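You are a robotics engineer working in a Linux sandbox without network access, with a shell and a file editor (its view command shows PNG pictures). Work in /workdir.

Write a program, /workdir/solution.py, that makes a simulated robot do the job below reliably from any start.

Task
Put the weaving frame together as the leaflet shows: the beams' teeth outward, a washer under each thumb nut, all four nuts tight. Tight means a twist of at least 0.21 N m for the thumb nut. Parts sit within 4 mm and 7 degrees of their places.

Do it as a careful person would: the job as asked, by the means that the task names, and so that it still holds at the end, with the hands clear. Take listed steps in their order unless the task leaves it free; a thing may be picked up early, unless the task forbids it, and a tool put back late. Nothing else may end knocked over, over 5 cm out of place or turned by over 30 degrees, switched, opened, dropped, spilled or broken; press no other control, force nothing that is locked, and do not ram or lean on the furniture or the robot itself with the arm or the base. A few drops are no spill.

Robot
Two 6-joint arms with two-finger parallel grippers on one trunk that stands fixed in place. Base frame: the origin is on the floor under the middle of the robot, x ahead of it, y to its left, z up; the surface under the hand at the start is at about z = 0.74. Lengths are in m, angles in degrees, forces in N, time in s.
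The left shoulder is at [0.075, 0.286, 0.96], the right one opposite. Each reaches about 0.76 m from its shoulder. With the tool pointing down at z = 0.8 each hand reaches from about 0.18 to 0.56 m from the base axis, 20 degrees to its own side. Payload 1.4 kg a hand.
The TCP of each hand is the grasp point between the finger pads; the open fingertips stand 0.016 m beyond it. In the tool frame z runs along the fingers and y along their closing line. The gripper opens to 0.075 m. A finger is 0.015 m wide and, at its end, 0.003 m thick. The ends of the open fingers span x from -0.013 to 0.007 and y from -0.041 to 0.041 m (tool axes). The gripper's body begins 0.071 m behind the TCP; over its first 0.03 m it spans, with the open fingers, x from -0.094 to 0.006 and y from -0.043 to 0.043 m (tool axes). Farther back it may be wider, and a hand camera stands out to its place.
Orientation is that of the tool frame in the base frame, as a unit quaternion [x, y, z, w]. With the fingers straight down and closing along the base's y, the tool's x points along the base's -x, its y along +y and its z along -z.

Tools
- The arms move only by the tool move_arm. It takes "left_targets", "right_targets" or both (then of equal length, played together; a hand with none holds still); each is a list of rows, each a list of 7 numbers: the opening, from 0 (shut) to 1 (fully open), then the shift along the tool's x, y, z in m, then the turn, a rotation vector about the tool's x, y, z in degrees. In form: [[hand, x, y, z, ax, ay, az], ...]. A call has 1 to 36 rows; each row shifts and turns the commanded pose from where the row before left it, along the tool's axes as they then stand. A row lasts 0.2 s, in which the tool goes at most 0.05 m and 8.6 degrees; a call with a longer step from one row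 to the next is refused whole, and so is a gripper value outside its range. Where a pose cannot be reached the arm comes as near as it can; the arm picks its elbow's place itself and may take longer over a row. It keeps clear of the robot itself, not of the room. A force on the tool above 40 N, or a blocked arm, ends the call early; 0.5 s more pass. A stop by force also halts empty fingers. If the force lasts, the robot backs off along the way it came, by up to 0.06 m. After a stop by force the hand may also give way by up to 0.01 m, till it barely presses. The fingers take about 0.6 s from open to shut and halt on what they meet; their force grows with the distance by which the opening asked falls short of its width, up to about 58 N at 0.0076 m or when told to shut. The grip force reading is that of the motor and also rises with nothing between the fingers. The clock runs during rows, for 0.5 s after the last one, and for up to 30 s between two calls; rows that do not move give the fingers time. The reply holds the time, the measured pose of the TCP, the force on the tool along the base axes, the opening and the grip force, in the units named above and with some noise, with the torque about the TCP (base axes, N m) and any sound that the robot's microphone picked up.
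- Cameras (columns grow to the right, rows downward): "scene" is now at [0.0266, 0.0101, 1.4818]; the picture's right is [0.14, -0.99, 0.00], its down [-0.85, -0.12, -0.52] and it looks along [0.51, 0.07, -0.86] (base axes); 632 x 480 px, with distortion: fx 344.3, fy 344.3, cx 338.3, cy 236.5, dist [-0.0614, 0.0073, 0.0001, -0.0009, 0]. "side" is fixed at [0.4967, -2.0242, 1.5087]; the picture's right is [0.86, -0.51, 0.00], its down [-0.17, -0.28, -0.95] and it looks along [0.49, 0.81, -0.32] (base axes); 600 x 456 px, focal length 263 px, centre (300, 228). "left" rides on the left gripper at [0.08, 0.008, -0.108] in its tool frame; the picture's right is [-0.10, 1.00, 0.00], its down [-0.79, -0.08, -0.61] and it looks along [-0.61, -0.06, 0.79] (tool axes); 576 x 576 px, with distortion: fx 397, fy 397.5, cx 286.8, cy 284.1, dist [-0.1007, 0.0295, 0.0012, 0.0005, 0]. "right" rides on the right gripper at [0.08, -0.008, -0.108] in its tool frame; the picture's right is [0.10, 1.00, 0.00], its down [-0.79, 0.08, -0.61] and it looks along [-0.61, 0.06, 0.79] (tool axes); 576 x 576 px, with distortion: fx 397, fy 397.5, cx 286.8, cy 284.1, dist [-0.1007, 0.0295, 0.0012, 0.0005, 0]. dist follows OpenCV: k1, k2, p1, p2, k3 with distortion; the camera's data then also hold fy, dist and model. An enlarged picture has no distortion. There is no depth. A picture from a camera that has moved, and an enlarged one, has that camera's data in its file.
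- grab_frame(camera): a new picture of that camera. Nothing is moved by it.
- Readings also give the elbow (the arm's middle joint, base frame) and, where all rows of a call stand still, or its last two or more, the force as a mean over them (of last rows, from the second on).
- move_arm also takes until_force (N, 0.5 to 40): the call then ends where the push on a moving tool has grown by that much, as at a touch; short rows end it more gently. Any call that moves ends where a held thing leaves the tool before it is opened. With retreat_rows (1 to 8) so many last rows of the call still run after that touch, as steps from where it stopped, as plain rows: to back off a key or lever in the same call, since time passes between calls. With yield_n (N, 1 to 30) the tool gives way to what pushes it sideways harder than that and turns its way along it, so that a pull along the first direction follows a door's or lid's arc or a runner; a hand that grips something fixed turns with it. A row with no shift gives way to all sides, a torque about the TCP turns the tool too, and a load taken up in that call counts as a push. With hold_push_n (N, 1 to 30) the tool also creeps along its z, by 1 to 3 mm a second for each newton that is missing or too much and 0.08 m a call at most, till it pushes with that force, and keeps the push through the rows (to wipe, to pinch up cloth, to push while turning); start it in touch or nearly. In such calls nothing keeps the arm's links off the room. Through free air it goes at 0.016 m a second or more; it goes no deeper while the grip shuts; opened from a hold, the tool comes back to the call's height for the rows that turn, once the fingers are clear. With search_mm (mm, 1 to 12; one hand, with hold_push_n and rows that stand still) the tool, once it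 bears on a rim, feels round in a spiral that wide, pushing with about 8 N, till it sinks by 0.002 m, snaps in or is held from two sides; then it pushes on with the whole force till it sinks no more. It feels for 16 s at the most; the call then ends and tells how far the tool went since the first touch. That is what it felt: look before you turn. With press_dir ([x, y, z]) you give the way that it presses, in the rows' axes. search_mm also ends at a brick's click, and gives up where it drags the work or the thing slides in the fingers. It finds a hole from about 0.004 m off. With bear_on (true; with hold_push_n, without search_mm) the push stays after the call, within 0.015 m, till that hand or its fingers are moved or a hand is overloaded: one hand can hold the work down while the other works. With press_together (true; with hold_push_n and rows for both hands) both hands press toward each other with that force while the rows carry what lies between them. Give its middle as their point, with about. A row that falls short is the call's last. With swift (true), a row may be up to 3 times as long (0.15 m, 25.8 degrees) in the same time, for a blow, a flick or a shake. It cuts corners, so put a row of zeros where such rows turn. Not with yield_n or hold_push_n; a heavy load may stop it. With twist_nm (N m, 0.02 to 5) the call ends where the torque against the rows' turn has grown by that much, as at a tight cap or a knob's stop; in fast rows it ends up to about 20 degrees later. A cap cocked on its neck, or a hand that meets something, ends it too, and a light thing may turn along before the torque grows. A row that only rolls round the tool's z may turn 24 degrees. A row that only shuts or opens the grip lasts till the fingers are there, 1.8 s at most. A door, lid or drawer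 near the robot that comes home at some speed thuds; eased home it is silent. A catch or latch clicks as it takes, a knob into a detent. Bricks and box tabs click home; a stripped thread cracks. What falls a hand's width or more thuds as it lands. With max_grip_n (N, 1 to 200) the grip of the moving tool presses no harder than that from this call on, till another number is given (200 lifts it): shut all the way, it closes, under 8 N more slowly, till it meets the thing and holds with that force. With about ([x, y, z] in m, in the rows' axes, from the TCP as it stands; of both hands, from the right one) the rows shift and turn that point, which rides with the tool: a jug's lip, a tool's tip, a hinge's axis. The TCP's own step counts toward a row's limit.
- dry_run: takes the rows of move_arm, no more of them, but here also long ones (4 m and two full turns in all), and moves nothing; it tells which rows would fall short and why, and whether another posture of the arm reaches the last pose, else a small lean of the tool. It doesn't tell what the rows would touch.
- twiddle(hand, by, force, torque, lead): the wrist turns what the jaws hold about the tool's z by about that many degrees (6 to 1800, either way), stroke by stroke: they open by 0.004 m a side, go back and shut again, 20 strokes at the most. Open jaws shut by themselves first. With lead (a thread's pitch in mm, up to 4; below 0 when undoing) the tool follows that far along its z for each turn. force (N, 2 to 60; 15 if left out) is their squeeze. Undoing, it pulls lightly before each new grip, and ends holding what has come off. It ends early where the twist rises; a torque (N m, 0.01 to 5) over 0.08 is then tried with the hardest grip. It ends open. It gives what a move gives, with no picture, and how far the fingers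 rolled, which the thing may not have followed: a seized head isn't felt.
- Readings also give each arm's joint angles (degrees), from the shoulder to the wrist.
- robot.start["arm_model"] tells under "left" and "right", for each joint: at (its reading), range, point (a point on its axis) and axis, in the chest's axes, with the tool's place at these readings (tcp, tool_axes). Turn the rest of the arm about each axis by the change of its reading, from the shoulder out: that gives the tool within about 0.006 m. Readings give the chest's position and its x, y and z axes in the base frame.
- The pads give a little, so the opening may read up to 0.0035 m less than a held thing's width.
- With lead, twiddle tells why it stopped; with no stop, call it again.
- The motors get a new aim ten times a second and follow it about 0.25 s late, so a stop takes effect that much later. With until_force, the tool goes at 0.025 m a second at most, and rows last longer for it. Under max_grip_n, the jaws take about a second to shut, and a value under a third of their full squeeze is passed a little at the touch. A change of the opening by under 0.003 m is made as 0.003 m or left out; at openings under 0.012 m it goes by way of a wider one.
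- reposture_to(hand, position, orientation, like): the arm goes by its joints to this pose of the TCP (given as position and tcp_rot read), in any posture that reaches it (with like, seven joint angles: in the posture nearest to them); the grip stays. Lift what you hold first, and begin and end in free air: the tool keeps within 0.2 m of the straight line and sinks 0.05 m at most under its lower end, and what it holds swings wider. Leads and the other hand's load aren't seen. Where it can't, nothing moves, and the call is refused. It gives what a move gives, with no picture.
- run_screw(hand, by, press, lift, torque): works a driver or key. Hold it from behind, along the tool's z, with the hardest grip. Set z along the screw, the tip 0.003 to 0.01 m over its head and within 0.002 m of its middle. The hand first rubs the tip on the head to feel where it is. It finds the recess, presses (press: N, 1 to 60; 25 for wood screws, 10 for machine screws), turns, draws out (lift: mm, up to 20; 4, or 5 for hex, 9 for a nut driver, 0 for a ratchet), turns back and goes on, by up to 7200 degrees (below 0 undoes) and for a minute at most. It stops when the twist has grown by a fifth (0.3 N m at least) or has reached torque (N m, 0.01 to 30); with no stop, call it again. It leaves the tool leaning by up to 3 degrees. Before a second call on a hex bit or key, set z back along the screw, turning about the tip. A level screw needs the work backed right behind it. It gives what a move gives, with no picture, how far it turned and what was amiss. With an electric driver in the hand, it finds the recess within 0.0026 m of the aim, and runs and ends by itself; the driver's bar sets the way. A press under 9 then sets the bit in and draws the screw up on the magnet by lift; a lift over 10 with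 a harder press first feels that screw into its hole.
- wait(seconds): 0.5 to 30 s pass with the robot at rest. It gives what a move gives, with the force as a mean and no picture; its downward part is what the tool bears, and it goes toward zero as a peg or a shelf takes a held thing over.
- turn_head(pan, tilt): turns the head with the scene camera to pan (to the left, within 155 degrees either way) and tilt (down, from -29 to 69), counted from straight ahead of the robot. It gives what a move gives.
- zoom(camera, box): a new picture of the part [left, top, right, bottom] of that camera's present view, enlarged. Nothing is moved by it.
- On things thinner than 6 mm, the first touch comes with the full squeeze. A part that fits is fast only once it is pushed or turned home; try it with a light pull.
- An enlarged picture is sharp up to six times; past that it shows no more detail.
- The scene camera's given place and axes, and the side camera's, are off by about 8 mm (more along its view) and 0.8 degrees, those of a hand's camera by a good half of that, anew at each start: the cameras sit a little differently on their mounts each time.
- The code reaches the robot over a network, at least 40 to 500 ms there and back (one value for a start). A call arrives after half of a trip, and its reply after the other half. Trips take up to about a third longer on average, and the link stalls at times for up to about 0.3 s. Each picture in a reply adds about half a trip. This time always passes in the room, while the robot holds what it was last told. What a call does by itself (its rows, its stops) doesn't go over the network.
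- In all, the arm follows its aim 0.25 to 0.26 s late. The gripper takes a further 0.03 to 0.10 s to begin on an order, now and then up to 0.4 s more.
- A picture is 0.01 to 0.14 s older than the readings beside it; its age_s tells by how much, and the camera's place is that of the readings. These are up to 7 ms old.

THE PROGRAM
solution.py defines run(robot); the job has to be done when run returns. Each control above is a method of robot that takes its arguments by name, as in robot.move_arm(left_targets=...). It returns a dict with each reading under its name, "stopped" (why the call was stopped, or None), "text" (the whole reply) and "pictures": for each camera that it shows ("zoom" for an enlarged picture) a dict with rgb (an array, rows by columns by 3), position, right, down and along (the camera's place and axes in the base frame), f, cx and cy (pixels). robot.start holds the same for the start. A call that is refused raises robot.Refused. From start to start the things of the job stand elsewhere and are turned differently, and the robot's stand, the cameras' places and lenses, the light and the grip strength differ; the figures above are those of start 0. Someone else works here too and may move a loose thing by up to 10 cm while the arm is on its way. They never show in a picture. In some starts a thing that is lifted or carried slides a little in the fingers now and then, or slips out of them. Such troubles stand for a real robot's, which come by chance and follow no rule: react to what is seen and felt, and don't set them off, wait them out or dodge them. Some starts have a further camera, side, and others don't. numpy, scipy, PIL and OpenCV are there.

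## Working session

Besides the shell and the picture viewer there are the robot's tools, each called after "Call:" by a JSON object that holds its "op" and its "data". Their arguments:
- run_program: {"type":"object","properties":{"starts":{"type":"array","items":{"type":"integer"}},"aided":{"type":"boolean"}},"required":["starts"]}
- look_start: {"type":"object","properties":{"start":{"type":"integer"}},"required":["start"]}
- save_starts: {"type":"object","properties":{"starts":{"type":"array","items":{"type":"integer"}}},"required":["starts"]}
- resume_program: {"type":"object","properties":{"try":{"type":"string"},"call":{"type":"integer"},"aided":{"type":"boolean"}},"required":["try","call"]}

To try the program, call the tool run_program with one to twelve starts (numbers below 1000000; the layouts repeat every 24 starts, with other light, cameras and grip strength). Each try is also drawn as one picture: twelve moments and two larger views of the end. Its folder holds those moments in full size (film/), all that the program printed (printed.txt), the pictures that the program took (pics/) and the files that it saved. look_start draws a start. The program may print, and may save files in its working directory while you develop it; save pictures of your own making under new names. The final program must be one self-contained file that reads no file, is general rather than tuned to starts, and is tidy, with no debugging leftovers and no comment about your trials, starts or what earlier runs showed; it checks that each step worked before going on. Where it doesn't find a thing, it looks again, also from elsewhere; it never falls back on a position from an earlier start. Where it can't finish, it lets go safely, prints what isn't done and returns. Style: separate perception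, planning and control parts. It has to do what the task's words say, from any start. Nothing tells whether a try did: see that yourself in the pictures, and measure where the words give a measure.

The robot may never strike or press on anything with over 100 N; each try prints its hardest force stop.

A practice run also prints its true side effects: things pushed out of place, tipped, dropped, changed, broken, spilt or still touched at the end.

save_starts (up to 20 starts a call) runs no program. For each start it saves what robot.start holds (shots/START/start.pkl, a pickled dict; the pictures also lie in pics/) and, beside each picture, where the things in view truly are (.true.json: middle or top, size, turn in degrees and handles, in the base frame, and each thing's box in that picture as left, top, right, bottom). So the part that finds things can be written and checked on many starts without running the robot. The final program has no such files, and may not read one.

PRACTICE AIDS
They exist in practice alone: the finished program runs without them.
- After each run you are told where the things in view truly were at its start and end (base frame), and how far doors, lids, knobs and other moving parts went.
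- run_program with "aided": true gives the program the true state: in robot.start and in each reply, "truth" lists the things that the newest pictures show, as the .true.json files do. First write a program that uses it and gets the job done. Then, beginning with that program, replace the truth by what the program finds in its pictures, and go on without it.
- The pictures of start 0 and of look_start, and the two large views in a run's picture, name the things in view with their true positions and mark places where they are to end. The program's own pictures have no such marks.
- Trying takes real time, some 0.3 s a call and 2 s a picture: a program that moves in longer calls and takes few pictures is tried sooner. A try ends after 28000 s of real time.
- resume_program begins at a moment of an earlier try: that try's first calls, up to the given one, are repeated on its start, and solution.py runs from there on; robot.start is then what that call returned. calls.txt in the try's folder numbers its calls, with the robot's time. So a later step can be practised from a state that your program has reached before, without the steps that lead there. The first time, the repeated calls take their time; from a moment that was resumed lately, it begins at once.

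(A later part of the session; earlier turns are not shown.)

```bash
cd /workdir; cat src/30_vision.py src/32_finding.py
```

```text
# ======================================================================================
# Perception: pictures, and fitting the edges of shapes to them
# ======================================================================================
class Picture:
    """A picture with its lens. Camera axes: x to the right, y down, z along the view."""

    def __init__(self, data):
        self.rgb = np.asarray(data["rgb"], np.uint8)
        self.smooth = cv2.GaussianBlur(self.rgb.astype(np.float32), (0, 0), 0.7)
        self.height, self.width = self.rgb.shape[:2]
        self.focal = np.array([data["f"], data.get("fy") or data["f"]], float)
        self.centre = np.array([data["cx"], data["cy"]], float)
        self.dist = np.zeros(5) if data.get("dist") is None else np.array(data["dist"], float)
        self.white = np.array([220.0, 195, 150])
        axes = np.c_[data["right"], data["down"], data["along"]]
        self.read_pose = frame(data["position"], Rotation.from_matrix(axes).as_matrix())

    def project(self, points):
        """Pixels of points given in camera axes."""
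        x, y = np.clip(points[:, :2] / np.maximum(points[:, 2:], 1e-3), -1.8, 1.8).T
        k1, k2, p1, p2, k3 = self.dist
        r2 = x * x + y * y
        radial = 1 + r2 * (k1 + r2 * (k2 + r2 * k3))
        bent = np.c_[x * radial + 2 * p1 * x * y + p2 * (r2 + 2 * x * x),
                     y * radial + p1 * (r2 + 2 * y * y) + 2 * p2 * x * y]
        return bent * self.focal + self.centre

    def rays(self, pixels):
        """Lines of sight of pixels, in camera axes, with z = 1."""
        pixels = np.atleast_2d(pixels).astype(float)
        rays = np.c_[(pixels - self.centre) / self.focal, np.ones(len(pixels))]
        for _ in range(8):
            rays[:, :2] += (pixels - self.project(rays)) / self.focal
        return rays

    def holds(self, pixels, border=3):
        return ((pixels >= border) & (pixels <= [self.width - 1 - border, self.height - 1 - border])).all(1)

    def may_show(self, shape, T):
        """Whether any of a shape, at pose T in camera axes, can be in the picture."""
        centre = apply(T, shape.centre)
        half = np.maximum(self.centre, [self.width, self.height] - self.centre) / self.focal * 1.2
        return bool(np.all(np.abs(centre[:2]) - half * centre[2] < shape.radius * np.hypot(1, half)))

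    def colours(self, pixels):
        """Colours at an array of pixels (..., 2)."""
        grid = pixels.reshape(len(pixels), -1, 2).astype(np.float32)
        found = cv2.remap(self.smooth, grid, None, cv2.INTER_LINEAR, borderMode=cv2.BORDER_REPLICATE)
        return found.reshape(pixels.shape[:-1] + (3,))

    def meets(self, camera, pixels, height):
        """Where the lines of sight of pixels meet a level plane."""
        rays = self.rays(pixels) @ camera[:3, :3].T
        return camera[:3, 3] + rays * ((height - camera[2, 3]) / np.minimum(rays[:, 2:], -0.05))

    def likeness(self, colours, palette):
        """How well colours (..., 3) suit a part's palette, from 0 to 1; `white` is the board's colour here."""
        red, green, blue = np.moveaxis(np.log((colours + 3) / (self.white + 3), dtype=np.float32), -1, 0)
        best = 0
        for ranges in palette:
            inside = [np.minimum(value - low, high - value) / blur
                      for value, (low, high), blur in zip((red - green, blue - green, green), ranges, (0.05, 0.05, 0.15))]
            best = np.maximum(best, np.clip(np.min(inside, 0) + 0.7, 0, 1))
        return best

    def shows(self, camera, points):
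        """Colours at points of the room (..., 3); black outside the picture."""
        seen = apply(inverse(camera), points.reshape(-1, 3))
        pixels = self.project(seen)
        inside = (self.holds(pixels, 0) & (seen[:, 2] > 0)).reshape(points.shape[:-1] + (1,))
        return self.colours(pixels.reshape(points.shape[:-1] + (2,))) * inside


def mosaic(tiles):
    """Joins enlarged pictures of one view into one picture."""
    focal = float(np.median([tile["f"] for tile in tiles]))
    spans = [(np.array([[0, 0], tile["rgb"].shape[1::-1]]) - [tile["cx"], tile["cy"]]) * focal / tile["f"]
             for tile in tiles]
    low = np.min([span[0] for span in spans], 0)
    size = tuple(int(n) for n in np.max([span[1] for span in spans], 0) - low)
    total, weight = np.zeros(size[::-1] + (3,), np.float32), np.zeros(size[::-1], np.float32)
    for tile, span in zip(tiles, spans):
        warp = np.c_[np.eye(2) * focal / tile["f"], span[0] - low]
        inward = cv2.distanceTransform(np.pad(np.ones(tile["rgb"].shape[:2], np.uint8)[2:-2, 2:-2], 2), cv2.DIST_C, 3)
        share = cv2.warpAffine(inward, warp, size)
        total += cv2.warpAffine(tile["rgb"], warp, size, flags=cv2.INTER_CUBIC) * share[..., None]
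        weight += share
    rgb = total / np.maximum(weight, 1e-6)[..., None]
    return Picture(dict(tiles[0], rgb=rgb.round(), f=focal, cx=-low[0], cy=-low[1]))


def hidden(points, scenery):
    """Which points (camera axes) the scenery hides: a list of (shape, pose in camera axes, growth)."""
    lost = np.zeros(len(points), bool)
    rays, ranges = unit(points), np.linalg.norm(points, axis=1)

    def passing(index, centre, radius):
        along = np.clip(rays[index] @ centre, 0, ranges[index])
        return index[np.linalg.norm(rays[index] * along[:, None] - centre, axis=1) < radius]

    for shape, T, grow in scenery:
        near = passing(np.flatnonzero(~lost), apply(T, shape.centre), shape.radius + 2 * abs(grow))
        if len(near):
            back = inverse(T)
            for solid in shape.solids:
                index = passing(near, apply(T, solid.centre), solid.radius + 2 * abs(grow))
                if len(index):
                    lost[index] |= solid.blocks(apply(back, points[index]), back[:3, 3], grow)
    return lost


class Trace:
    """Points on the visible edges of a shape in one picture, and the picture's edges near them."""
    CHOICES = 3
    MODEL_ERROR = 0.17 * MM

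    def __init__(self, picture, shape, T, scenery, spacing=5.0):
        """T is the shape's pose in camera axes."""
        self.picture = picture
        eye = inverse(T)[:3, 3]
        sight = unit(eye - (shape.a + shape.b) / 2)
        first, second = (sight * shape.first).sum(1), (sight * shape.second).sum(1)
        outline = (first > 0) != (second > 0)
        shown = np.flatnonzero(outline | ~shape.round & (np.maximum(first, second) > 0.05))
        a, b = apply(T, shape.a[shown]), apply(T, shape.b[shown])
        length = np.linalg.norm(picture.project(a) - picture.project(b), axis=1)
        length[np.maximum(a[:, 2], b[:, 2]) < 0.02] = 0
        marks = np.r_[0, np.cumsum(np.minimum(length, 4000))]
        stations = np.arange(spacing / 2, marks[-1], spacing)
        which = np.searchsorted(marks, stations) - 1
        edge = shown[which]
        share = (stations - marks[which]) / (marks[which + 1] - marks[which])
        run = shape.b[edge] - shape.a[edge]
        local = shape.a[edge] + run * share[:, None]
        seen = apply(T, local)
        keep = np.flatnonzero(picture.holds(picture.project(seen)) & (seen[:, 2] > 0.02))
        keep = keep[~hidden(seen[keep], scenery)]
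        self.edge, self.share, self.local = edge[keep], share[keep], local[keep]
        self.weight, self.outline, self.distinct = shape.weight[self.edge], outline[self.edge], shape.distinct[self.edge]
        self.pixels = picture.project(seen[keep])
        along = unit(picture.project(apply(T, self.local + unit(run[keep]) * 1e-4)) - self.pixels)
        self.normals = np.c_[along[:, 1], -along[:, 0]]
        outward = (shape.first + shape.second)[self.edge]
        out = picture.project(apply(T, self.local + outward * 1e-4)) - self.pixels
        self.normals *= np.where((out * self.normals).sum(1) < 0, -1, 1)[:, None]

    def __len__(self):
        return len(self.local)

    def beside(self, distance):
        """Pixels at a distance outside the shape's outline, or inside if that is negative."""
        return (self.pixels + self.normals * distance)[self.outline]

    def search(self, reach):
        """Finds the strongest edges within reach (pixels) to either side of each point."""
        reach = int(math.ceil(reach))
        offsets = np.arange(-reach - 2, reach + 3)
        line = self.pixels[:, None] + self.normals[:, None] * offsets[:, None]
        along = self.normals[:, None, ::-1] * [1.5, -1.5]
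        strips = [self.picture.colours(line + along * k) for k in (-1, 0, 1)]
        profile = sum(strips) / 3
        slope = np.linalg.norm(profile[:, 2:] - profile[:, :-2], axis=2) / 2
        askew = np.linalg.norm(strips[2] - strips[0], axis=2)[:, 2:-2] / 3
        before, here, after = slope[:, :-2], slope[:, 1:-1], slope[:, 2:]
        peak = (here >= before) & (here > after) & (here > 3) & (askew < 0.6 * here) & self.picture.holds(
            line[:, 2:-2].reshape(-1, 2), 2).reshape(here.shape)
        place = offsets[2:-2] + 0.5 * (before - after) / np.minimum(before - 2 * here + after, -1e-6)
        strength = np.where(peak, here, 0)
        best = np.argsort(-strength, axis=1)[:, :self.CHOICES]
        self.strength = np.take_along_axis(strength, best, 1)
        self.places = np.take_along_axis(place, best, 1) + (self.pixels * self.normals).sum(1)[:, None]

    def equations(self, T, tolerance):
        """Misfits (pixels) at pose T, their weights, and their slopes for shifts in camera axes."""
        seen = apply(T, self.local)
        misfits = (self.picture.project(seen) * self.normals).sum(1)[:, None] - self.places
        allowed = np.hypot(tolerance, self.MODEL_ERROR * self.picture.focal[0] / seen[:, 2:])
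        trust = self.strength / (self.strength + 8) / (1 + (misfits / allowed) ** 2) ** 2
        pick = trust.argmax(1)[:, None]
        misfit, trust = np.take_along_axis(misfits, pick, 1)[:, 0], np.take_along_axis(trust, pick, 1)[:, 0]
        scale = self.normals * self.picture.focal / seen[:, 2:]
        slope = np.c_[scale, -(scale * seen[:, :2]).sum(1) / seen[:, 2]]
        return misfit, trust * self.weight * (self.distinct | (tolerance < 1)), slope, seen


class Relief:
    """How strongly a picture shows edges of each direction, blurred so that a rough outline finds them."""
    DIRECTIONS = 8

    def __init__(self, picture, step):
        """Step is the size of its cells, in pixels."""
        self.step = step
        size = (picture.width // step, picture.height // step)
        self.small = cv2.resize(picture.smooth[:size[1] * step, :size[0] * step], size, interpolation=cv2.INTER_AREA)
        dx, dy = cv2.Sobel(self.small, -1, 1, 0) / 8, cv2.Sobel(self.small, -1, 0, 1) / 8
        angles = np.arange(self.DIRECTIONS) * math.pi / self.DIRECTIONS
        across = np.array([np.linalg.norm(dx * math.cos(a) + dy * math.sin(a), axis=2) for a in angles])
        edges = np.maximum(across - np.roll(across, self.DIRECTIONS // 2, 0), 0)
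        self.maps = np.array([cv2.GaussianBlur(e / (e + 10), (0, 0), 0.8) for e in edges])

    def sums(self, maps, layers, pixels, weights, shifts):
        """The weighted mean of the maps over some points, for each shift (in cells) of those."""
        cells = np.round((pixels + 0.5) / self.step - 0.5).astype(np.int32)
        x = np.clip(cells[:, :1] + shifts[:, 0], 0, maps.shape[2] - 1)
        y = np.clip(cells[:, 1:] + shifts[:, 1], 0, maps.shape[1] - 1)
        return weights @ maps[layers[:, None], y, x] / max(weights.sum(), 1e-9)

    def match(self, traces, shifts):
        pixels, normals, weights = (np.concatenate([getattr(t, name) for t in traces])
                                    for name in ("pixels", "normals", "weight"))
        layers = np.round(np.arctan2(normals[:, 1], normals[:, 0]) * self.DIRECTIONS / math.pi).astype(int)
        return self.sums(self.maps, layers % self.DIRECTIONS, pixels, weights.astype(np.float32), shifts)


def shifts_within(span, step=1):
    line = np.arange(-(int(span) // step) * step, int(span) + 1, step, dtype=np.int32)
    return np.stack(np.meshgrid(line, line), -1).reshape(-1, 2)


def rounds(doubt):
    """The (reach, tolerance) in pixels of each round of a fit that may start off by so many pixels."""
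    reach = min(max(doubt, 6.0), 36.0)
    return [(r, r / 2.4) for r in reach / 2.0 ** np.arange(4) if r > 4.4] + [(3, 0.9)]


class Unknown:
    """A pose to be fitted, with what is known of it before, and the shapes that move with it."""

    def __init__(self, pose, spread=None, pieces=()):
        self.prior, self.pose, self.spread, self.pieces = pose, pose, spread, list(pieces)
        self.stiffness = np.eye(6) * 1e12 if spread is None else np.linalg.inv(spread)
        self.count = self.support = 0.0   # of its edge points: how many are in view, how well they match
        self.presence = 0.0               # the like for its outline, which shows in any light: about 1 if it is there
        self.rim = np.zeros((0, 2))       # pixels just inside its outline


class Fit:
    """Fits the pose of a camera's carrier, and of the things that it sees, to the edges in a picture."""
    WORTH = 0.25   # of one edge point, per square pixel: neighbours err alike
    BLUR = 0.6     # pixels by which a whole outline may seem swollen or shrunk

    def __init__(self, picture, viewer, mount, things, screens=(), spacing=5.0):
        """Screens are shapes that only hide: (shape, pose in camera axes, growth)."""
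        self.picture, self.viewer, self.mount, self.spacing = picture, viewer, mount, spacing
        self.things, self.screens = list(things), list(screens)

    def traces(self, spacing=None):
        back = inverse(self.viewer.pose @ self.mount)
        pieces = [(i, shape, local, back @ thing.pose @ local)
                  for i, thing in enumerate(self.things) for shape, local in thing.pieces]
        scenery = self.screens + [(shape, T, -0.1 * MM) for _, shape, _, T in pieces]
        found = [(i, local, Trace(self.picture, shape, T, scenery, spacing or self.spacing))
                 for i, shape, local, T in pieces if self.picture.may_show(shape, T)]
        return [item for item in found if len(item[2])]

    def run(self, schedule):
        unknowns = [self.viewer] + self.things
        for reach, tolerance in schedule:
            traces = self.traces()
            for _, _, trace in traces:
                trace.search(reach)
            for _ in range(5):
                H, g = self.normal_equations(traces, tolerance)
                for unknown, step in zip(unknowns, np.linalg.solve(H, -g).reshape(-1, 6)):
                    unknown.pose = nudged(unknown.pose, step)
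        spread = np.linalg.inv(H)
        for i, unknown in enumerate(unknowns):
            unknown.spread = spread[6 * i:6 * i + 6, 6 * i:6 * i + 6]
        for i, thing in enumerate(self.things):
            thing.rim = np.concatenate([np.zeros((0, 2))] + [trace.beside(-2.5) for j, _, trace in traces if j == i])
        self.viewer.count = sum(thing.count for thing in self.things)
        self.viewer.support = sum(thing.count * thing.support for thing in self.things) / max(self.viewer.count, 1e-9)
        return self

    def normal_equations(self, traces, tolerance):
        unknowns = [self.viewer] + self.things
        H, g = np.zeros((6 * len(unknowns),) * 2), np.zeros(6 * len(unknowns))
        for i, unknown in enumerate(unknowns):
            H[6 * i:6 * i + 6, 6 * i:6 * i + 6] = unknown.stiffness
            g[6 * i:6 * i + 6] = unknown.stiffness @ step_between(unknown.prior, unknown.pose)
        camera = self.viewer.pose @ self.mount
        counts, matched = np.zeros((2, len(self.things), 2))
        for i, local, trace in traces:
            pose = self.things[i].pose
            misfit, weight, slope, seen = trace.equations(inverse(camera) @ pose @ local, tolerance)
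            slope, points = slope @ camera[:3, :3].T, apply(camera, seen)
            J = np.c_[-slope, np.cross(slope, points - self.viewer.pose[:3, 3]),
                      slope, np.cross(points - pose[:3, 3], slope)]
            index = np.r_[0:6, 6 * i + 6:6 * i + 12]
            worth = self.WORTH * weight
            swelling = worth * trace.outline / math.sqrt(worth @ trace.outline + self.BLUR ** -2)
            H[np.ix_(index, index)] += J.T @ (J * worth[:, None]) - np.outer(swelling @ J, swelling @ J)
            g[index] += J.T @ (misfit * worth) - (swelling @ J) * (swelling @ misfit)
            emphasis = np.c_[np.ones(len(trace)), np.where(trace.outline, 1, 0.25) * trace.distinct]
            counts[i] += trace.weight @ emphasis
            matched[i] += weight @ emphasis
        for thing, count, match in zip(self.things, counts, matched):
            thing.count, thing.support = count[0], match[0] / max(count[0], 1e-9)
            thing.presence = match[1] / max(count[1], 8) / 0.65
        return H, g

    def sweep(self, span):
        """Likely poses of the viewer when the picture may be off by up to span pixels, best first."""
        relief, shifts = Relief(self.picture, 4), shifts_within(span / 4)
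        start, found = self.viewer.pose, []
        for roll, advance in itertools.product((-6, -4, -2, 0, 2, 4, 6), (-14, 0, 14)):
            camera = start @ self.mount @ at(z=advance, yaw=roll)
            self.viewer.pose = camera @ inverse(self.mount)
            traces = [trace for _, _, trace in self.traces(12)]
            if traces:
                scores = relief.match(traces, shifts)
                x, y = shifts[scores.argmax()] * relief.step / self.picture.focal
                found.append((scores.max(), camera @ frame(R=rot([y, -x, 0])) @ inverse(self.mount)))
        self.viewer.pose = start
        return [pose for _, pose in sorted(found, key=lambda item: -item[0])]
# ======================================================================================
# Perception: finding the board and the parts
# ======================================================================================
SURE, LIKELY, STILL_THERE = 0.85, 0.6, 0.45   # marks of a fit


def level_grid(T, half_x, half_y, cell):
    """Points of the plane z = 0 of a frame, as an array (x, y, 3)."""
    x, y = np.meshgrid(np.arange(-half_x, half_x + 1e-9, cell), np.arange(-half_y, half_y + 1e-9, cell), indexing="ij")
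    return apply(T, np.stack([x, y, 0 * x], -1))


def find_board(picture):
    """The board's rough pose: the rectangle of its size that is lighter than its surroundings all round."""
    cell, band = 0.005, 3
    half = np.round(BOARD_HALF / cell).astype(int)
    best = (12.0, None)
    for yaw in range(-30, 31, 2):
        origin = frame((0.5, 0, BOARD_TOP)) @ turn(EZ, yaw)
        points = level_grid(origin, 0.45, 0.85, cell)
        red = picture.shows(picture.read_pose, points)[..., 0]
        rises = []
        for axis, size in ((0, (2 * half[1], band)), (1, (band, 2 * half[0]))):
            strip = cv2.blur(red, size)
            rises += [np.roll(strip, side * (half[axis] - 2), axis) - np.roll(strip, side * (half[axis] + 2), axis)
                      for side in (-1, 1)]
        score = (np.min(rises, 0) + np.mean(rises, 0))[half[0]:-half[0], half[1]:-half[1]] / 2
        if score.max() > best[0]:
            x, y = np.unravel_index(score.argmax(), score.shape) + half
            best = (score.max(), frame(points[x, y], origin[:3, :3]))
    return best[1]


def set_white(picture, camera, board, scenery=()):
    """Takes the board's colour in this picture as its white, if enough of the board shows."""
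    points = level_grid(board, 0.15, 0.41, 0.008).reshape(-1, 3)
    colours = picture.shows(camera, points[None])[0]
    lit = np.flatnonzero((colours[:, 0] > 90) & (colours[:, 2] < colours[:, 1]))
    lit = lit[~hidden(apply(inverse(camera), points[lit]), scenery)]
    plain = lit[colours[lit].max(1) < 250]
    if len(plain) > 30:
        tint = np.median(colours[plain] / colours[plain, 1:2], 0)
        picture.white = tint * np.median(colours[lit, 2]) / tint[2]


def mark_of(part, kind, picture):
    """How well a fitted part agrees with the picture in edges and colour: about 1 if it is really there."""
    if part.count < 10 or not len(part.rim):
        return 0.0
    colour = picture.likeness(picture.colours(part.rim[None]), kind.colours).mean()
    return float(part.support * (0.6 + 0.8 * colour) / kind.contrast)


def attitudes(kind, any_tilt):
    """Rotations to try for a part: the ways it can lie, at all headings, or else all tilts."""
    period = 360 if kind.axis is None and len(kind.spins) == 1 else 180
    if not any_tilt:
        step = min(15.0, math.degrees(5 * MM / kind.shape.radius))
        if kind.axis is not None and kind.axis @ EZ:
            return [turn(EZ, yaw)[:3, :3] for yaw in (0, 15)]
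        return [(turn(EZ, yaw) @ rest)[:3, :3] for rest in kind.rests
                for yaw in np.arange(0, period if rest[2, 2] ** 2 > 0.5 else 360, step)]
    small = kind.shape.radius < 0.05
    tilts = np.arange(18, 180 if kind.axis is None else 91, 18) if small else (9, 18, 28)
    rolls = np.arange(0, period, 18 if small else 4) if kind.axis is None or not small else [0]
    return [(turn((math.cos(a), math.sin(a), 0), tilt) @ turn(EZ, roll))[:3, :3] for tilt in tilts for roll in rolls
            for a in np.linspace(0, 2 * math.pi, 4 + int(16 * math.sin(math.radians(tilt))), endpoint=False)]


class Finder:
    """Finds parts in one picture whose camera pose is known."""

    def __init__(self, picture, camera, board, screens=()):
        self.picture, self.camera, self.board, self.screens = picture, camera, board, list(screens)
        self.back = inverse(camera)
        ahead = picture.meets(camera, np.array([picture.width, picture.height]) / 2, BOARD_TOP)[0]
        scale = picture.focal[0] / apply(self.back, ahead)[2]
        self.relief = Relief(picture, max(1, int(round(1.3 * MM * scale))))
        self.cell = self.relief.step / scale
        self.scenery, self.terrain = [], None

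    def find(self, kind, wanted, known, guesses):
        """Up to `wanted` more parts of a kind; guesses are tried first, as (pose, lies flat, bonus on its mark)."""
        known, found = list(known), []
        self.take_in(known)
        likeness = self.picture.likeness(self.relief.small, kind.colours)

        def accept(candidates, least):
            for mark, body in sorted(candidates, key=lambda item: -item[0]):
                if mark > least and len(found) < wanted and not any(overlap(body, other) for other in known + found):
                    found.append(body)
            self.take_in(known + found)

        doubtful = [(mark + bonus, body) for pose, level, bonus in guesses
                    for mark, body in [self.judge(kind, pose, level, 1.5)]]
        accept(doubtful, SURE)
        for any_tilt in (False, True):
            tried = []
            while len(found) < wanted and len(tried) < wanted + (1 if any_tilt else 4):
                fresh = [seed for seed in self.seeds(kind, found + known)
                         if all(np.linalg.norm(seed - old) > 8 * self.relief.step for old in tried)]
                if not fresh:
                    break
                tried.append(fresh[0])
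                doubtful += self.search(kind, fresh[0], likeness, any_tilt)
                accept(doubtful, SURE)
        accept(doubtful, LIKELY)
        return found

    def take_in(self, bodies):
        self.scenery = self.screens + [(b.kind.shape, self.back @ b.pose, -0.1 * MM) for b in [self.board] + bodies]
        self.terrain = Terrain().with_bodies([self.board] + bodies).grown(-Terrain.CELL)

    def seeds(self, kind, bodies):
        """Pixels where the kind's colour gathers on or near the board, away from the known bodies."""
        likeness = self.picture.likeness(self.relief.small, kind.colours[:1])
        free = np.ones(likeness.shape, np.uint8)
        for body in bodies:
            for solid in body.kind.shape.solids:
                outline = self.picture.project(apply(self.back @ body.pose, solid.corners)) / self.relief.step
                cv2.fillConvexPoly(free, cv2.convexHull(outline.astype(np.int32)), 0)
        radius = kind.shape.radius / self.cell
        mass = cv2.GaussianBlur(likeness * cv2.erode(free, np.ones((3, 3))), (0, 0), radius * 0.45)
        peaks = np.argwhere((mass == cv2.dilate(mass, np.ones((int(radius) | 1,) * 2))) & (mass > 0.06))
        if not len(peaks):
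            return []
        pixels = (peaks[:, ::-1] + 0.5) * self.relief.step
        spots = apply(inverse(self.board.pose), self.picture.meets(self.camera, pixels, BOARD_TOP + 0.01))
        off = np.linalg.norm(np.maximum(np.abs(spots[:, :2]) - BOARD_HALF, 0), axis=1)
        rank = mass[tuple(peaks.T)] / (1 + (off / 0.04) ** 2)
        return [pixels[i] for i in np.argsort(-rank) if off[i] < 0.16]

    def search(self, kind, seed, likeness, any_tilt):
        """The best few fits of a part near a pixel, as (mark, body)."""
        span = kind.shape.radius * 0.6 / self.cell + 3
        shifts = shifts_within(span, 1 if span < 14 else 2)
        middle = self.picture.meets(self.camera, seed, BOARD_TOP + 0.012)[0]
        rough = []
        for R in attitudes(kind, any_tilt):
            pose = frame(middle - R @ kind.shape.centre, R)
            trace = Trace(self.picture, kind.shape, self.back @ pose, [], (3 + span / 12) * self.relief.step)
            if trace.outline.sum() > 5:
                inner, outer = (self.relief.sums(likeness[None], np.zeros(len(rim), int), rim, np.ones(len(rim)), shifts)
                                for rim in (trace.beside(k * self.relief.step) for k in (-2, 3)))
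                scores = self.relief.match([trace], shifts) + 0.25 * (inner - 0.5 * outer)
                moved = self.picture.meets(self.camera, seed + shifts[scores.argmax()] * self.relief.step, middle[2])
                rough.append((scores.max(), shifted(pose, moved[0] - middle)))
        rough.sort(key=lambda item: -item[0])
        fitted = [self.refine(kind, pose, spread_of(4, 9), []) for _, pose in rough[:12 if any_tilt else 5]]
        fitted.sort(key=lambda item: -item[0])
        return [result for _, unknown in fitted[:2] for result in self.settle(kind, unknown.pose)]

    def refine(self, kind, pose, spread, scenery):
        part = Unknown(pose, spread, [(kind.shape, np.eye(4))])
        Fit(self.picture, Unknown(self.camera), np.eye(4), [part], scenery, 3).run(rounds(6) * 2)
        whole = Trace(self.picture, kind.shape, self.back @ part.pose, [], 3).weight.sum()
        return mark_of(part, kind, self.picture) * min(1.0, 0.6 + 0.6 * part.count / max(whole, 1)), part

    def judge(self, kind, pose, level, leeway_mm):
        spread = lying_spread(leeway_mm, 3) if level else spread_of(leeway_mm, 4)
        mark, part = self.refine(kind, pose, spread, self.scenery)
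        body = Body(kind, part.pose, level)
        if not level:
            sight = unit(body.middle - self.camera[:3, 3]) * 6 * MM
            body.spread[:3, :3] += np.outer(sight, sight)
        return mark, body

    def settle(self, kind, pose):
        """A part's fits when it is slid along the line of sight until it rests on something."""
        axis = EZ if kind.axis is None else kind.axis
        ups = np.array([(rest @ spin)[2, :3] for rest in kind.rests for spin in kind.spins])
        up = ups[(ups @ pose[2, :3]).argmax()]
        if kind.axis is not None and not axis @ EZ:
            up = unit(pose[2, :3] - axis * (pose[2, :3] @ axis))
        middle = apply(pose, kind.shape.centre)
        lean = angle_between(pose[:3, :3] @ up, EZ)
        tries = [(pose, False)] if lean > 2.5 else []
        if lean < 10:
            tries.append((turned_about(pose, middle, aligning(pose[:3, :3] @ up, EZ)), True))
        results = []
        for pose, level in tries:
            under = Terrain.underside(kind.shape, pose)
            under = under[np.argsort(under[:, 2])][::max(1, len(under) // 600)]
            slides = unit(middle - self.camera[:3, 3]) * np.arange(-70, 40, 0.5)[:, None] * MM
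            gaps = self.terrain.clearance(under + slides[:, None])
            for i in np.flatnonzero((gaps[:-1] > 0) & (gaps[1:] <= 0) & (gaps[:-1] < 2 * MM))[-2:]:
                mark, body = self.judge(kind, shifted(pose, slides[i] - EZ * gaps[i]), level, 1)
                results.append((mark + 0.06 * level, body))
        return results


def overlap(one, other):
    """Whether two bodies would be inside each other."""
    if np.linalg.norm(one.middle - other.middle) > one.kind.shape.radius + other.kind.shape.radius:
        return False
    if one.kind is other.kind:
        return np.linalg.norm(one.middle - other.middle) < 0.015
    return other.kind.shape.distance(apply(inverse(other.pose), one.middle[None]))[0] < -5 * MM
```

```bash
cd /workdir; cat src/34_tracking.py src/40_kinematics.py
```

```text
# ======================================================================================
# Perception: keeping the scene and the hands up to date
# ======================================================================================
class Setback(Exception):
    """A step has not worked out; the scene has to be looked over again."""


def obstacles(picture, camera, scene):
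    """A height map of what stands beside and behind the board: wherever the bench's own colour is hidden."""
    terrain = Terrain()
    cells = np.stack(np.mgrid[0:Terrain.SIZE[0]:2, 0:Terrain.SIZE[1]:2], -1) * Terrain.CELL + Terrain.CORNER
    points = np.insert(cells, 2, BENCH_TOP, axis=2)
    local = apply(inverse(scene.board.pose), points)
    beyond = (np.abs(local[..., :2]) - BOARD_HALF).max(-1)
    logs = np.log(picture.shows(camera, points) + 3)
    tint = logs[..., [0, 2]] - logs[..., 1:2]
    bench = np.median(tint[(beyond > 0.01) & (beyond < 0.03)], 0)
    hidden_bench = (np.linalg.norm(tint - bench, axis=2) > 0.17) & (beyond > 0.012) & (local[..., 0] > -0.12)
    for part in scene.parts:
        outline = picture.meets(camera, picture.project(apply(inverse(camera) @ part.pose, part.kind.shape.corners)), BENCH_TOP)
        hull = cv2.convexHull(((outline[:, 1::-1] - Terrain.CORNER[::-1]) / Terrain.CELL / 2).astype(np.int32))
        hidden_bench &= cv2.fillConvexPoly(np.ones(beyond.shape, np.uint8), hull, 0) > 0
    taken = cv2.morphologyEx(hidden_bench.astype(np.uint8), cv2.MORPH_OPEN, np.ones((7, 7))) > 0
    behind = (local[..., 0] > BOARD_HALF[0]) & (np.abs(local[..., 1]) < BOARD_HALF[1]) | (local[..., 0] > 0.3)
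    inward = cv2.distanceTransform(taken.astype(np.uint8), cv2.DIST_L2, 3) * 2 * Terrain.CELL
    heights = BENCH_TOP + taken * np.where(behind, 0.36, np.clip(0.04 + inward, 0.062, 0.11))
    heights[(cells[..., 0] < 0.12) & (np.abs(cells[..., 1]) < 0.17)] = 1.3   # the robot's own trunk
    terrain.heights[:] = np.kron(heights, np.ones((2, 2)))
    return terrain


def finger_mount(pictures, mount):
    """The hand camera's pose in the tool frame, corrected by where the open fingertips show in its pictures."""
    lens = pictures[0]
    grey = np.sort([picture.smooth.max(2) for picture in pictures], axis=0)[-2]
    tips = np.array([[5.5, -38.8, 16], [5.5, 38.8, 16]]) * MM
    roots = np.array([[0, -42, -40], [0, 42, -40]]) * MM
    back, rays = inverse(mount), []
    for tip, root in zip(tips, roots):
        expected, neck, inside = lens.project(apply(back, [tip, tip * [1, 1.05, 0], root]))
        ahead = unit(expected - neck)
        across = np.array([ahead[1], -ahead[0]])
        along, aside = np.arange(-70, 50, 0.2), np.arange(-50, 50, 0.2)
        grid = expected + along[:, None, None] * ahead + aside[:, None] * across
        patch = cv2.remap(grey, grid.astype(np.float32), None, cv2.INTER_LINEAR)
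        level = (np.percentile(patch, 5) + np.percentile(patch, 80)) / 2
        labels = cv2.connectedComponents((patch < level).astype(np.uint8))[1]
        finger = labels == np.bincount(labels[0], labels[0] > 0).argmax()
        end = np.flatnonzero(finger.any(1)).max()
        section = aside[finger[max(end - 14, 0)]]
        if end > len(along) - 5 or not 5 < np.ptp(section) < 14:
            return None
        rays.append(unit(lens.rays(expected + along[end] * ahead + section.mean() * across)[0]) @ mount[:3, :3].T)
    planes = [np.eye(3) - np.outer(ray, ray) for ray in rays]
    position = np.linalg.solve(sum(planes), sum(plane @ tip for plane, tip in zip(planes, tips)))
    return frame(position, mount[:3, :3]) if np.linalg.norm(position - mount[:3, 3]) < 0.025 else None


class Eyes:
    """Takes pictures and brings the scene and the arms' calibration up to date with them."""
    TILE = np.array([158, 120])

    def __init__(self, robot, scene):
        self.robot, self.scene = robot, scene

    def picture(self, camera, box=None):
        if box is None:
            return self.robot.grab_frame(camera=camera)["pictures"][camera]
        return self.robot.zoom(camera=camera, box=[int(edge) for edge in box])["pictures"]["zoom"]

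    def find_board(self):
        """Turns the head to the board and fixes the board's pose, which all else is measured against."""
        for pan, tilt in ((8, 57), (35, 55), (-25, 55), (8, 40)):
            self.robot.turn_head(pan=pan, tilt=tilt)
            picture = Picture(self.picture("scene"))
            rough = find_board(picture)
            for pose in () if rough is None else (rough, rough @ turn(EZ, 180)):
                board = Unknown(pose, lying_spread(20, 2), [(BOARD.shape, np.eye(4))])
                viewer = Unknown(picture.read_pose, spread_of(9, 0.8))
                Fit(picture, viewer, np.eye(4), [board], spacing=3).run(rounds(12))
                if board.support > 0.42:
                    self.scene.board = Body(BOARD, board.pose)
                    self.robot.turn_head(pan=heading(board.pose[:3, 3] - viewer.pose[:3, 3]), tilt=57)
                    return
        raise Setback("the board is not in sight")

    def survey(self):
        """Finds the base and all loose parts with the scene camera."""
        scene = self.scene
        whole = Picture(self.picture("scene"))
        board = Unknown(scene.board.pose, None, [(BOARD.shape, np.eye(4))])
        viewer = Unknown(whole.read_pose, spread_of(12, 1))
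        Fit(whole, viewer, np.eye(4), [board], spacing=3).run(rounds(20))
        region = level_grid(scene.board.pose @ at(10), 0.23, 0.55, 0.01).reshape(-1, 3)
        pixels = whole.project(apply(inverse(viewer.pose), region))
        low, high = np.maximum(pixels.min(0), 0), np.minimum(pixels.max(0), [whole.width, whole.height])
        counts = np.ceil((high - low - 8) / (self.TILE - 8)).astype(int)
        corners = itertools.product(*(np.linspace(a, b, n) for a, b, n in zip(low, high - self.TILE, counts)))
        close = mosaic([self.picture("scene", np.r_[corner, corner + self.TILE]) for corner in corners])
        Fit(close, viewer, np.eye(4), [board]).run(rounds(12))
        if board.support < 0.35:
            scene.board = None
            raise Setback("the board does not show where it was")
        set_white(close, viewer.pose, scene.board.pose)
        finder = Finder(close, viewer.pose, scene.board)
        self.find_base(finder)
        for part in scene.seated(BAR) + scene.seated(BLOCK) + scene.seated(COMB):   # nothing holds these down
            finder.take_in([scene.base] + [other for other in scene.seated() if other is not part])
            if finder.judge(part.kind, part.pose, True, 1.5)[0] < LIKELY:
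                part.set_loose()
        earlier = scene.loose()
        scene.parts = [part for part in scene.parts if part not in earlier]
        self.find_parts(finder, earlier)
        scene.surroundings = obstacles(whole, viewer.pose, scene)

    def find_base(self, finder):
        scene = self.scene
        guess = scene.board.pose @ BASE.holders[0] if scene.base is None else scene.base.pose
        found = finder.find(BASE, 1, scene.seated(), [(guess, True, 0.15)])
        if not found:
            raise Setback("the base is not in sight")
        scene.base = scene.base or found[0]
        scene.base.local, scene.base.spread = found[0].local, found[0].spread

    def find_parts(self, finder, earlier=(), kinds=(BEAM, COMB, BLOCK, BAR, NUT, WASHER)):
        """Adds to the scene the missing parts that a finder can see."""
        scene = self.scene
        for kind in kinds:
            seats = [scene.place_pose(kind, place) @ at(z=kind.thread / MM) for place in scene.vacant(kind)]
            guesses = [(pose, True, 0.15) for pose in seats + [scene.board.pose @ holder for holder in kind.holders]]
            guesses += [(part.pose, part.level, 0.0) for part in earlier if part.kind is kind]
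            if scene.missing(kind):
                for part in finder.find(kind, scene.missing(kind), [scene.base] + scene.parts, guesses):
                    scene.parts.append(part)
                    scene.seat(part)

    def screens(self, arm, camera):
        """What hides the bench from a hand's camera: the hands, and what this one holds."""
        screens = [(arm.shape, inverse(arm.mount), 2.5 * MM)]
        screens.append((arm.partner.shape, inverse(camera) @ arm.partner.pose, 6 * MM))
        if arm.load is not None:
            screens.append((arm.load.kind.shape, inverse(arm.mount) @ arm.load.local, 1.5 * MM))
        return screens

    def look(self, arm, focus=None, pressing=False):
        """Takes a picture with a hand's camera and goes over it."""
        return self.go_over(arm, Picture(self.picture(arm.side)), focus, pressing)

    def go_over(self, arm, picture, focus=None, pressing=False):
        """Updates the hand, its load and the things in its picture; returns the focus's mark.

        A hand that presses on something bends, so the arm's calibration does not learn from it.
        """
        scene = self.scene
        tool, spread = arm.calibration.estimate()
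        spread = spread + spread_of(2, 0.5) * pressing
        bodies = [scene.board, scene.base] + scene.loose() + [p for p in scene.seated() if p is focus]
        bodies = [b for b in bodies if b in (scene.board, scene.base)
                  or picture.may_show(b.kind.shape, inverse(tool @ arm.mount) @ b.pose)]

        def prepared(start):
            things = [Unknown(b.pose, self.leeway(b, b is focus), [(b.kind.shape, np.eye(4))]) for b in bodies]
            things[1].pieces += [(p.kind.shape, p.local) for p in scene.seated() if p is not focus]
            viewer = Unknown(tool, spread)
            viewer.pose = start
            return Fit(picture, viewer, arm.mount, things, self.screens(arm, start @ arm.mount))

        doubt = 3 * picture.focal[0] / 0.17 * math.sqrt(np.trace(spread[:3, :3]) / 3 + (0.8 * MM) ** 2)
        fit = prepared(tool).run(rounds(doubt + picture.focal[0] / 60))
        if doubt > 25 or fit.viewer.support < 0.33:
            starts = prepared(tool).sweep(min(max(2 * doubt, 40), 130))[:3]
            fits = [prepared(start).run(rounds(14) + rounds(30)) for start in starts]
            fit = max([fit] + fits, key=lambda f: f.viewer.support)
        if fit.viewer.support < 0.25 and fit.viewer.count > 40:
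            raise Setback(f"the {arm.side} hand's picture does not match the scene")
        if fit.things[1].count > 120 and fit.things[1].presence < 0.4:
            raise Setback("the base is not where it was")
        if not pressing:
            arm.calibration.learn(fit.viewer.pose, fit.viewer.spread)
        arm.bend = step_between(arm.calibration.estimate()[0], fit.viewer.pose)
        camera = fit.viewer.pose @ arm.mount
        picture.white = arm.lens.white
        covers = [(b.kind.shape, inverse(camera) @ b.pose, 2 * MM) for b in bodies + scene.seated()]
        set_white(picture, camera, scene.board.pose, fit.screens + covers[1:])
        arm.lens.white, arm.view = picture.white, picture
        marks = {}
        for body, thing in zip(bodies[1:], fit.things[1:]):
            marks[body] = thing.presence
            if thing.presence > (STILL_THERE if body is focus else LIKELY):
                body.put(thing.pose, body.carrier)
                body.spread = thing.spread
        if arm.load is not None:
            marks[arm.load] = self.fit_load(arm, picture, camera)
        return marks.get(focus, 0.0)

    @staticmethod
    def leeway(body, in_focus):
        """The covariance that a body's pose starts a fit with."""
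        if body.kind is BOARD:
            return None
        shift = 3 if body.kind is BAR and body.level else 1 if in_focus else 0.2
        turning = math.degrees(shift * MM / body.kind.shape.radius)
        return body.spread + (lying_spread if body.level else spread_of)(shift, turning)

    def fit_load(self, arm, picture, camera):
        """Updates how the load sits in the fingers, where it may have slid; returns its mark."""
        load, scene = arm.load, self.scene
        screens = [(arm.shape, inverse(arm.mount), 0.8 * MM)]
        screens += [(b.kind.shape, inverse(camera) @ b.pose, -0.2 * MM) for b in [scene.board, scene.base] + scene.seated()]
        shape, back = load.kind.shape, inverse(arm.mount)

        def fitted(start, spread):
            part = Unknown(load.local, spread, [(shape, np.eye(4))])
            part.pose = start
            Fit(picture, Unknown(np.eye(4)), arm.mount, [part], screens, 3).run(rounds(7))
            return part

        pivot = EZ * 0.012
        falling, swinging = np.r_[arm.pose[2, :3] * [1, 0, 1], 0, 0, 0], np.r_[np.cross(EY, load.local[:3, 3] - pivot), EY]
        sliding = np.array([falling * 4 * MM, np.r_[EZ, 0, 0, 0] * 1.5 * MM, swinging * 0.2])
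        sliding = sliding.T @ sliding
        part = fitted(load.local, load.spread + sliding * 0.003 + spread_of(0.05, 0.2))
        relief, rough = Relief(picture, 2), []
        shifts = np.array(list(itertools.product((-1, 0, 1), range(-16, 17))), np.int32)
        for tilt in np.arange(-6, 7) * 2.2 * MM / shape.radius:
            pose = turned_about(load.local, pivot, EY * tilt)
            trace = Trace(picture, shape, back @ pose, screens + [(shape, back @ pose, -0.1 * MM)], 4)
            if len(trace):
                scores = relief.match([trace], shifts)
                slide = shifts[scores.argmax(), 1] * relief.step / picture.focal[1] * apply(back, pivot)[2]
                rough.append((scores.max(), shifted(pose, arm.mount[:3, 1] * [slide, 0, slide])))
        for _, pose in sorted(rough, key=lambda item: -item[0])[:3]:
            slid = fitted(pose, load.spread + sliding + spread_of(0.4, 1))
            margin = 0.1 + 0.015 * gap(part.pose, slid.pose)[1]
            if slid.presence > max(part.presence + margin, LIKELY):
                part = slid
        if part.presence > STILL_THERE:
            load.local, load.spread = part.pose, part.spread
        return part.presence

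    def finder(self, arm):
        """A finder for a hand's last picture."""
        camera = arm.pose @ arm.mount
        return Finder(arm.view, camera, self.scene.board, self.screens(arm, camera))

    def find_again(self, arm, part):
        """Searches a hand's last picture for a loose part that is not as it was thought to be; True if it shows."""
        scene, finder = self.scene, self.finder(arm)
        others = [scene.base] + [p for p in scene.loose() + scene.seated() if p is not part]
        found = finder.find(part.kind, 1, others, [(part.pose, part.level, 0.0)])
        for body in found:
            part.local, part.level, part.spread = body.local, body.level, body.spread
        return bool(found)
# ======================================================================================
# The arms' kinematics
# ======================================================================================
class Linkage:
    """Closed-form kinematics of one arm: a swivel, three pitch joints, a wrist yaw and a roll."""

    def __init__(self, model, chest):
        point = np.array(model["point"], float) + chest
        self.swivel = np.r_[point[0, :2], point[1, 2]]
        self.offset = np.linalg.norm(point[1] - self.swivel)
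        upper, fore = point[3] - point[1], point[4] - point[3]
        self.upper, self.fore = np.linalg.norm(upper), np.linalg.norm(fore)
        self.straight = model["at"][3] - angle_between(upper, fore)
        axes = np.array(model["tool_axes"], float).T
        wrist = point[6] + axes[:, 2] * (axes[:, 2] @ (point[5] - point[6]))
        self.link = np.linalg.norm(wrist - point[4])
        self.wrist = axes.T @ (wrist - chest - model["tcp"])
        self.limits = np.array(model["range"], float)[[0, 1, 3, 4, 5, 6]]
        self.limits[0], self.limits[4] = (-140, 140), self.limits[4] - 90

    def solve(self, poses):
        """For tool poses (n, 4, 4): joint angles in degrees, and each joint's point and axis."""
        R = poses[:, :3, :3]
        wrist = poses[:, :3, 3] + R @ self.wrist
        out = wrist - self.swivel
        azimuth = np.arctan2(out[:, 1], out[:, 0])
        radial = np.c_[np.cos(azimuth), np.sin(azimuth), 0 * azimuth]
        across = np.cross(EZ, radial)
        z = R[:, :, 2]
        pitch = np.arctan2((z * radial).sum(1), -z[:, 2])
        yaw = np.arcsin(np.clip((z * across).sum(1), -1, 1))
        forward = np.hypot(out[:, 0], out[:, 1]) - self.offset - self.link * np.sin(pitch)
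        rise = out[:, 2] + self.link * np.cos(pitch)
        cosine = (forward ** 2 + rise ** 2 - self.upper ** 2 - self.fore ** 2) / (2 * self.upper * self.fore)
        bend = np.arccos(np.clip(cosine, -1, 1))
        lean = np.arctan2(forward, rise) - np.arctan2(self.fore * np.sin(bend), self.upper + self.fore * np.cos(bend))
        yaw_axis = radial * np.cos(pitch)[:, None] + EZ * np.sin(pitch)[:, None]
        roll = np.arctan2((R[:, :, 1] * yaw_axis).sum(1), -(R[:, :, 0] * yaw_axis).sum(1))
        angles = np.degrees(np.c_[azimuth, lean, bend, math.pi - pitch - lean - bend, yaw, roll])
        angles[:, 2:4] += self.straight, -self.straight
        shoulder = self.swivel + radial * self.offset
        elbow = shoulder + self.upper * (radial * np.sin(lean)[:, None] + EZ * np.cos(lean)[:, None])
        knuckle = shoulder + radial * forward[:, None] + EZ * rise[:, None]
        points = np.stack([self.swivel + 0 * shoulder, shoulder, elbow, knuckle, wrist, wrist], 1)
        axes = np.stack([EZ + 0 * across, across, across, across, yaw_axis, z], 1)
        return angles, points, axes

    def angles(self, pose):
        return self.solve(pose[None])[0][0]

    def pose(self, angles):
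        """The tool pose at six joint angles."""
        azimuth, lean, bend, wrist, yaw, roll = np.radians(angles + np.array([0, 0, -1, 1, 0, 0]) * self.straight)
        radial = np.array([math.cos(azimuth), math.sin(azimuth), 0])
        across = np.cross(EZ, radial)
        upper, fore, link = (radial * math.sin(a) + EZ * math.cos(a) for a in np.cumsum([lean, bend, wrist]))
        centre = self.swivel + radial * self.offset + upper * self.upper + fore * self.fore + link * self.link
        z = link * math.cos(yaw) + across * math.sin(yaw)
        x = np.cross(across, link)
        R = np.c_[x, np.cross(z, x), z] @ rot(EZ * roll)
        return frame(centre - R @ self.wrist, R)

    def margin(self, poses):
        """How many degrees the joints keep from their limits, and the elbow from being nearly straight."""
        angles = self.solve(np.asarray(poses).reshape(-1, 4, 4))[0]
        free = np.minimum(angles - self.limits[:, 0], self.limits[:, 1] - angles).min(1)
        return np.minimum(free, (angles[:, 2] - self.straight - 16) / 2)


class Calibration:
    """Learns from the hand camera's fixes how the true tool pose differs from the one that is read.

    The unknowns, in a Kalman filter: joint offsets, sag under gravity, play in the gears, the shoulder's
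    and the tool's mounting, and a small local remainder that fades as the hand moves on.
    """
    PLAY = 0.12   # degrees
    MASS_CENTRE = np.array([-0.04, 0, -0.11])
    LOCAL = np.r_[[1.0 * MM] * 3, np.radians([0.2] * 3)]
    JITTER = np.r_[[0.15 * MM] * 3, np.radians([0.04] * 3)]

    def __init__(self, linkage):
        self.linkage = linkage
        self.values = np.r_[np.zeros(6), np.radians([0, 1.2, 2.5, 7, 10, 1.5, self.PLAY]), np.zeros(23)]
        self.spread = np.diag(np.r_[np.radians([2.5] * 6), np.radians([0, 1, 2, 5, 7, 2]),
                                    np.radians([0.04] + [0.06] * 5), [8 * MM] * 3, np.radians([0.5, 0.5, 1]),
                                    [1.5 * MM] * 3, np.radians([0.5] * 3), self.LOCAL] ** 2)
        self.reading, self.slack = None, np.zeros(6)

    def slack_after(self, slack, start, end):
        """Where the gears stand within their play (-1 to 1) after a move between two readings."""
        return np.clip(slack + (self.linkage.angles(end) - self.linkage.angles(start)) / self.PLAY, -1, 1)

    def basis(self, reading, slack):
        """How each unknown shifts and turns the tool."""
        _, points, axes = (a[0] for a in self.linkage.solve(reading[None]))
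        tcp, R = reading[:3, 3], reading[:3, :3]
        joints = np.c_[np.cross(axes, tcp - points), axes].T
        load = (np.cross(apply(reading, self.MASS_CENTRE) - points, -EZ) * axes).sum(1)
        shoulder = np.eye(6)
        shoulder[:3, 3:] = -skew(tcp - points[0])
        return np.c_[joints, joints * load, joints * -slack, shoulder, np.kron(np.eye(2), R), np.eye(6)]

    def follow(self, reading):
        """Takes note of a new reading."""
        if self.reading is not None:
            distance, angle = gap(self.reading, reading)
            if distance < 0.25 * MM and angle < 0.06:
                return
            self.slack = self.slack_after(self.slack, self.reading, reading)
            kept = np.r_[np.ones(30), np.full(6, math.exp(-distance / 0.25 - angle / 50))]
            self.values *= kept
            self.spread *= np.outer(kept, kept)
            self.spread[30:, 30:] += np.diag((1 - kept[30:] ** 2) * self.LOCAL ** 2 + self.JITTER ** 2)
        self.reading = reading

    def estimate(self):
        """The true tool pose now, and its covariance."""
        F = self.basis(self.reading, self.slack)
        return nudged(self.reading, F @ self.values), F @ self.spread @ F.T

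    def learn(self, pose, spread):
        """Takes in the tool pose and covariance that a picture has made of the estimate."""
        F = self.basis(self.reading, self.slack)
        before = F @ self.spread @ F.T
        gain = self.spread @ F.T @ np.linalg.inv(before)
        self.values += gain @ (step_between(self.reading, pose) - F @ self.values)
        self.spread -= gain @ (before - spread) @ gain.T

    def readings_for(self, poses):
        """What has to be read, one after the other, for the tool to be at these true poses."""
        readings, last, slack = [], self.reading, self.slack
        for pose in poses:
            reading = pose
            for _ in range(6):
                now = self.slack_after(slack, last, reading)
                error = self.basis(reading, now) @ self.values
                reading = nudged(pose, -error)
            readings.append(reading)
            last, slack = reading, now
        return readings
```

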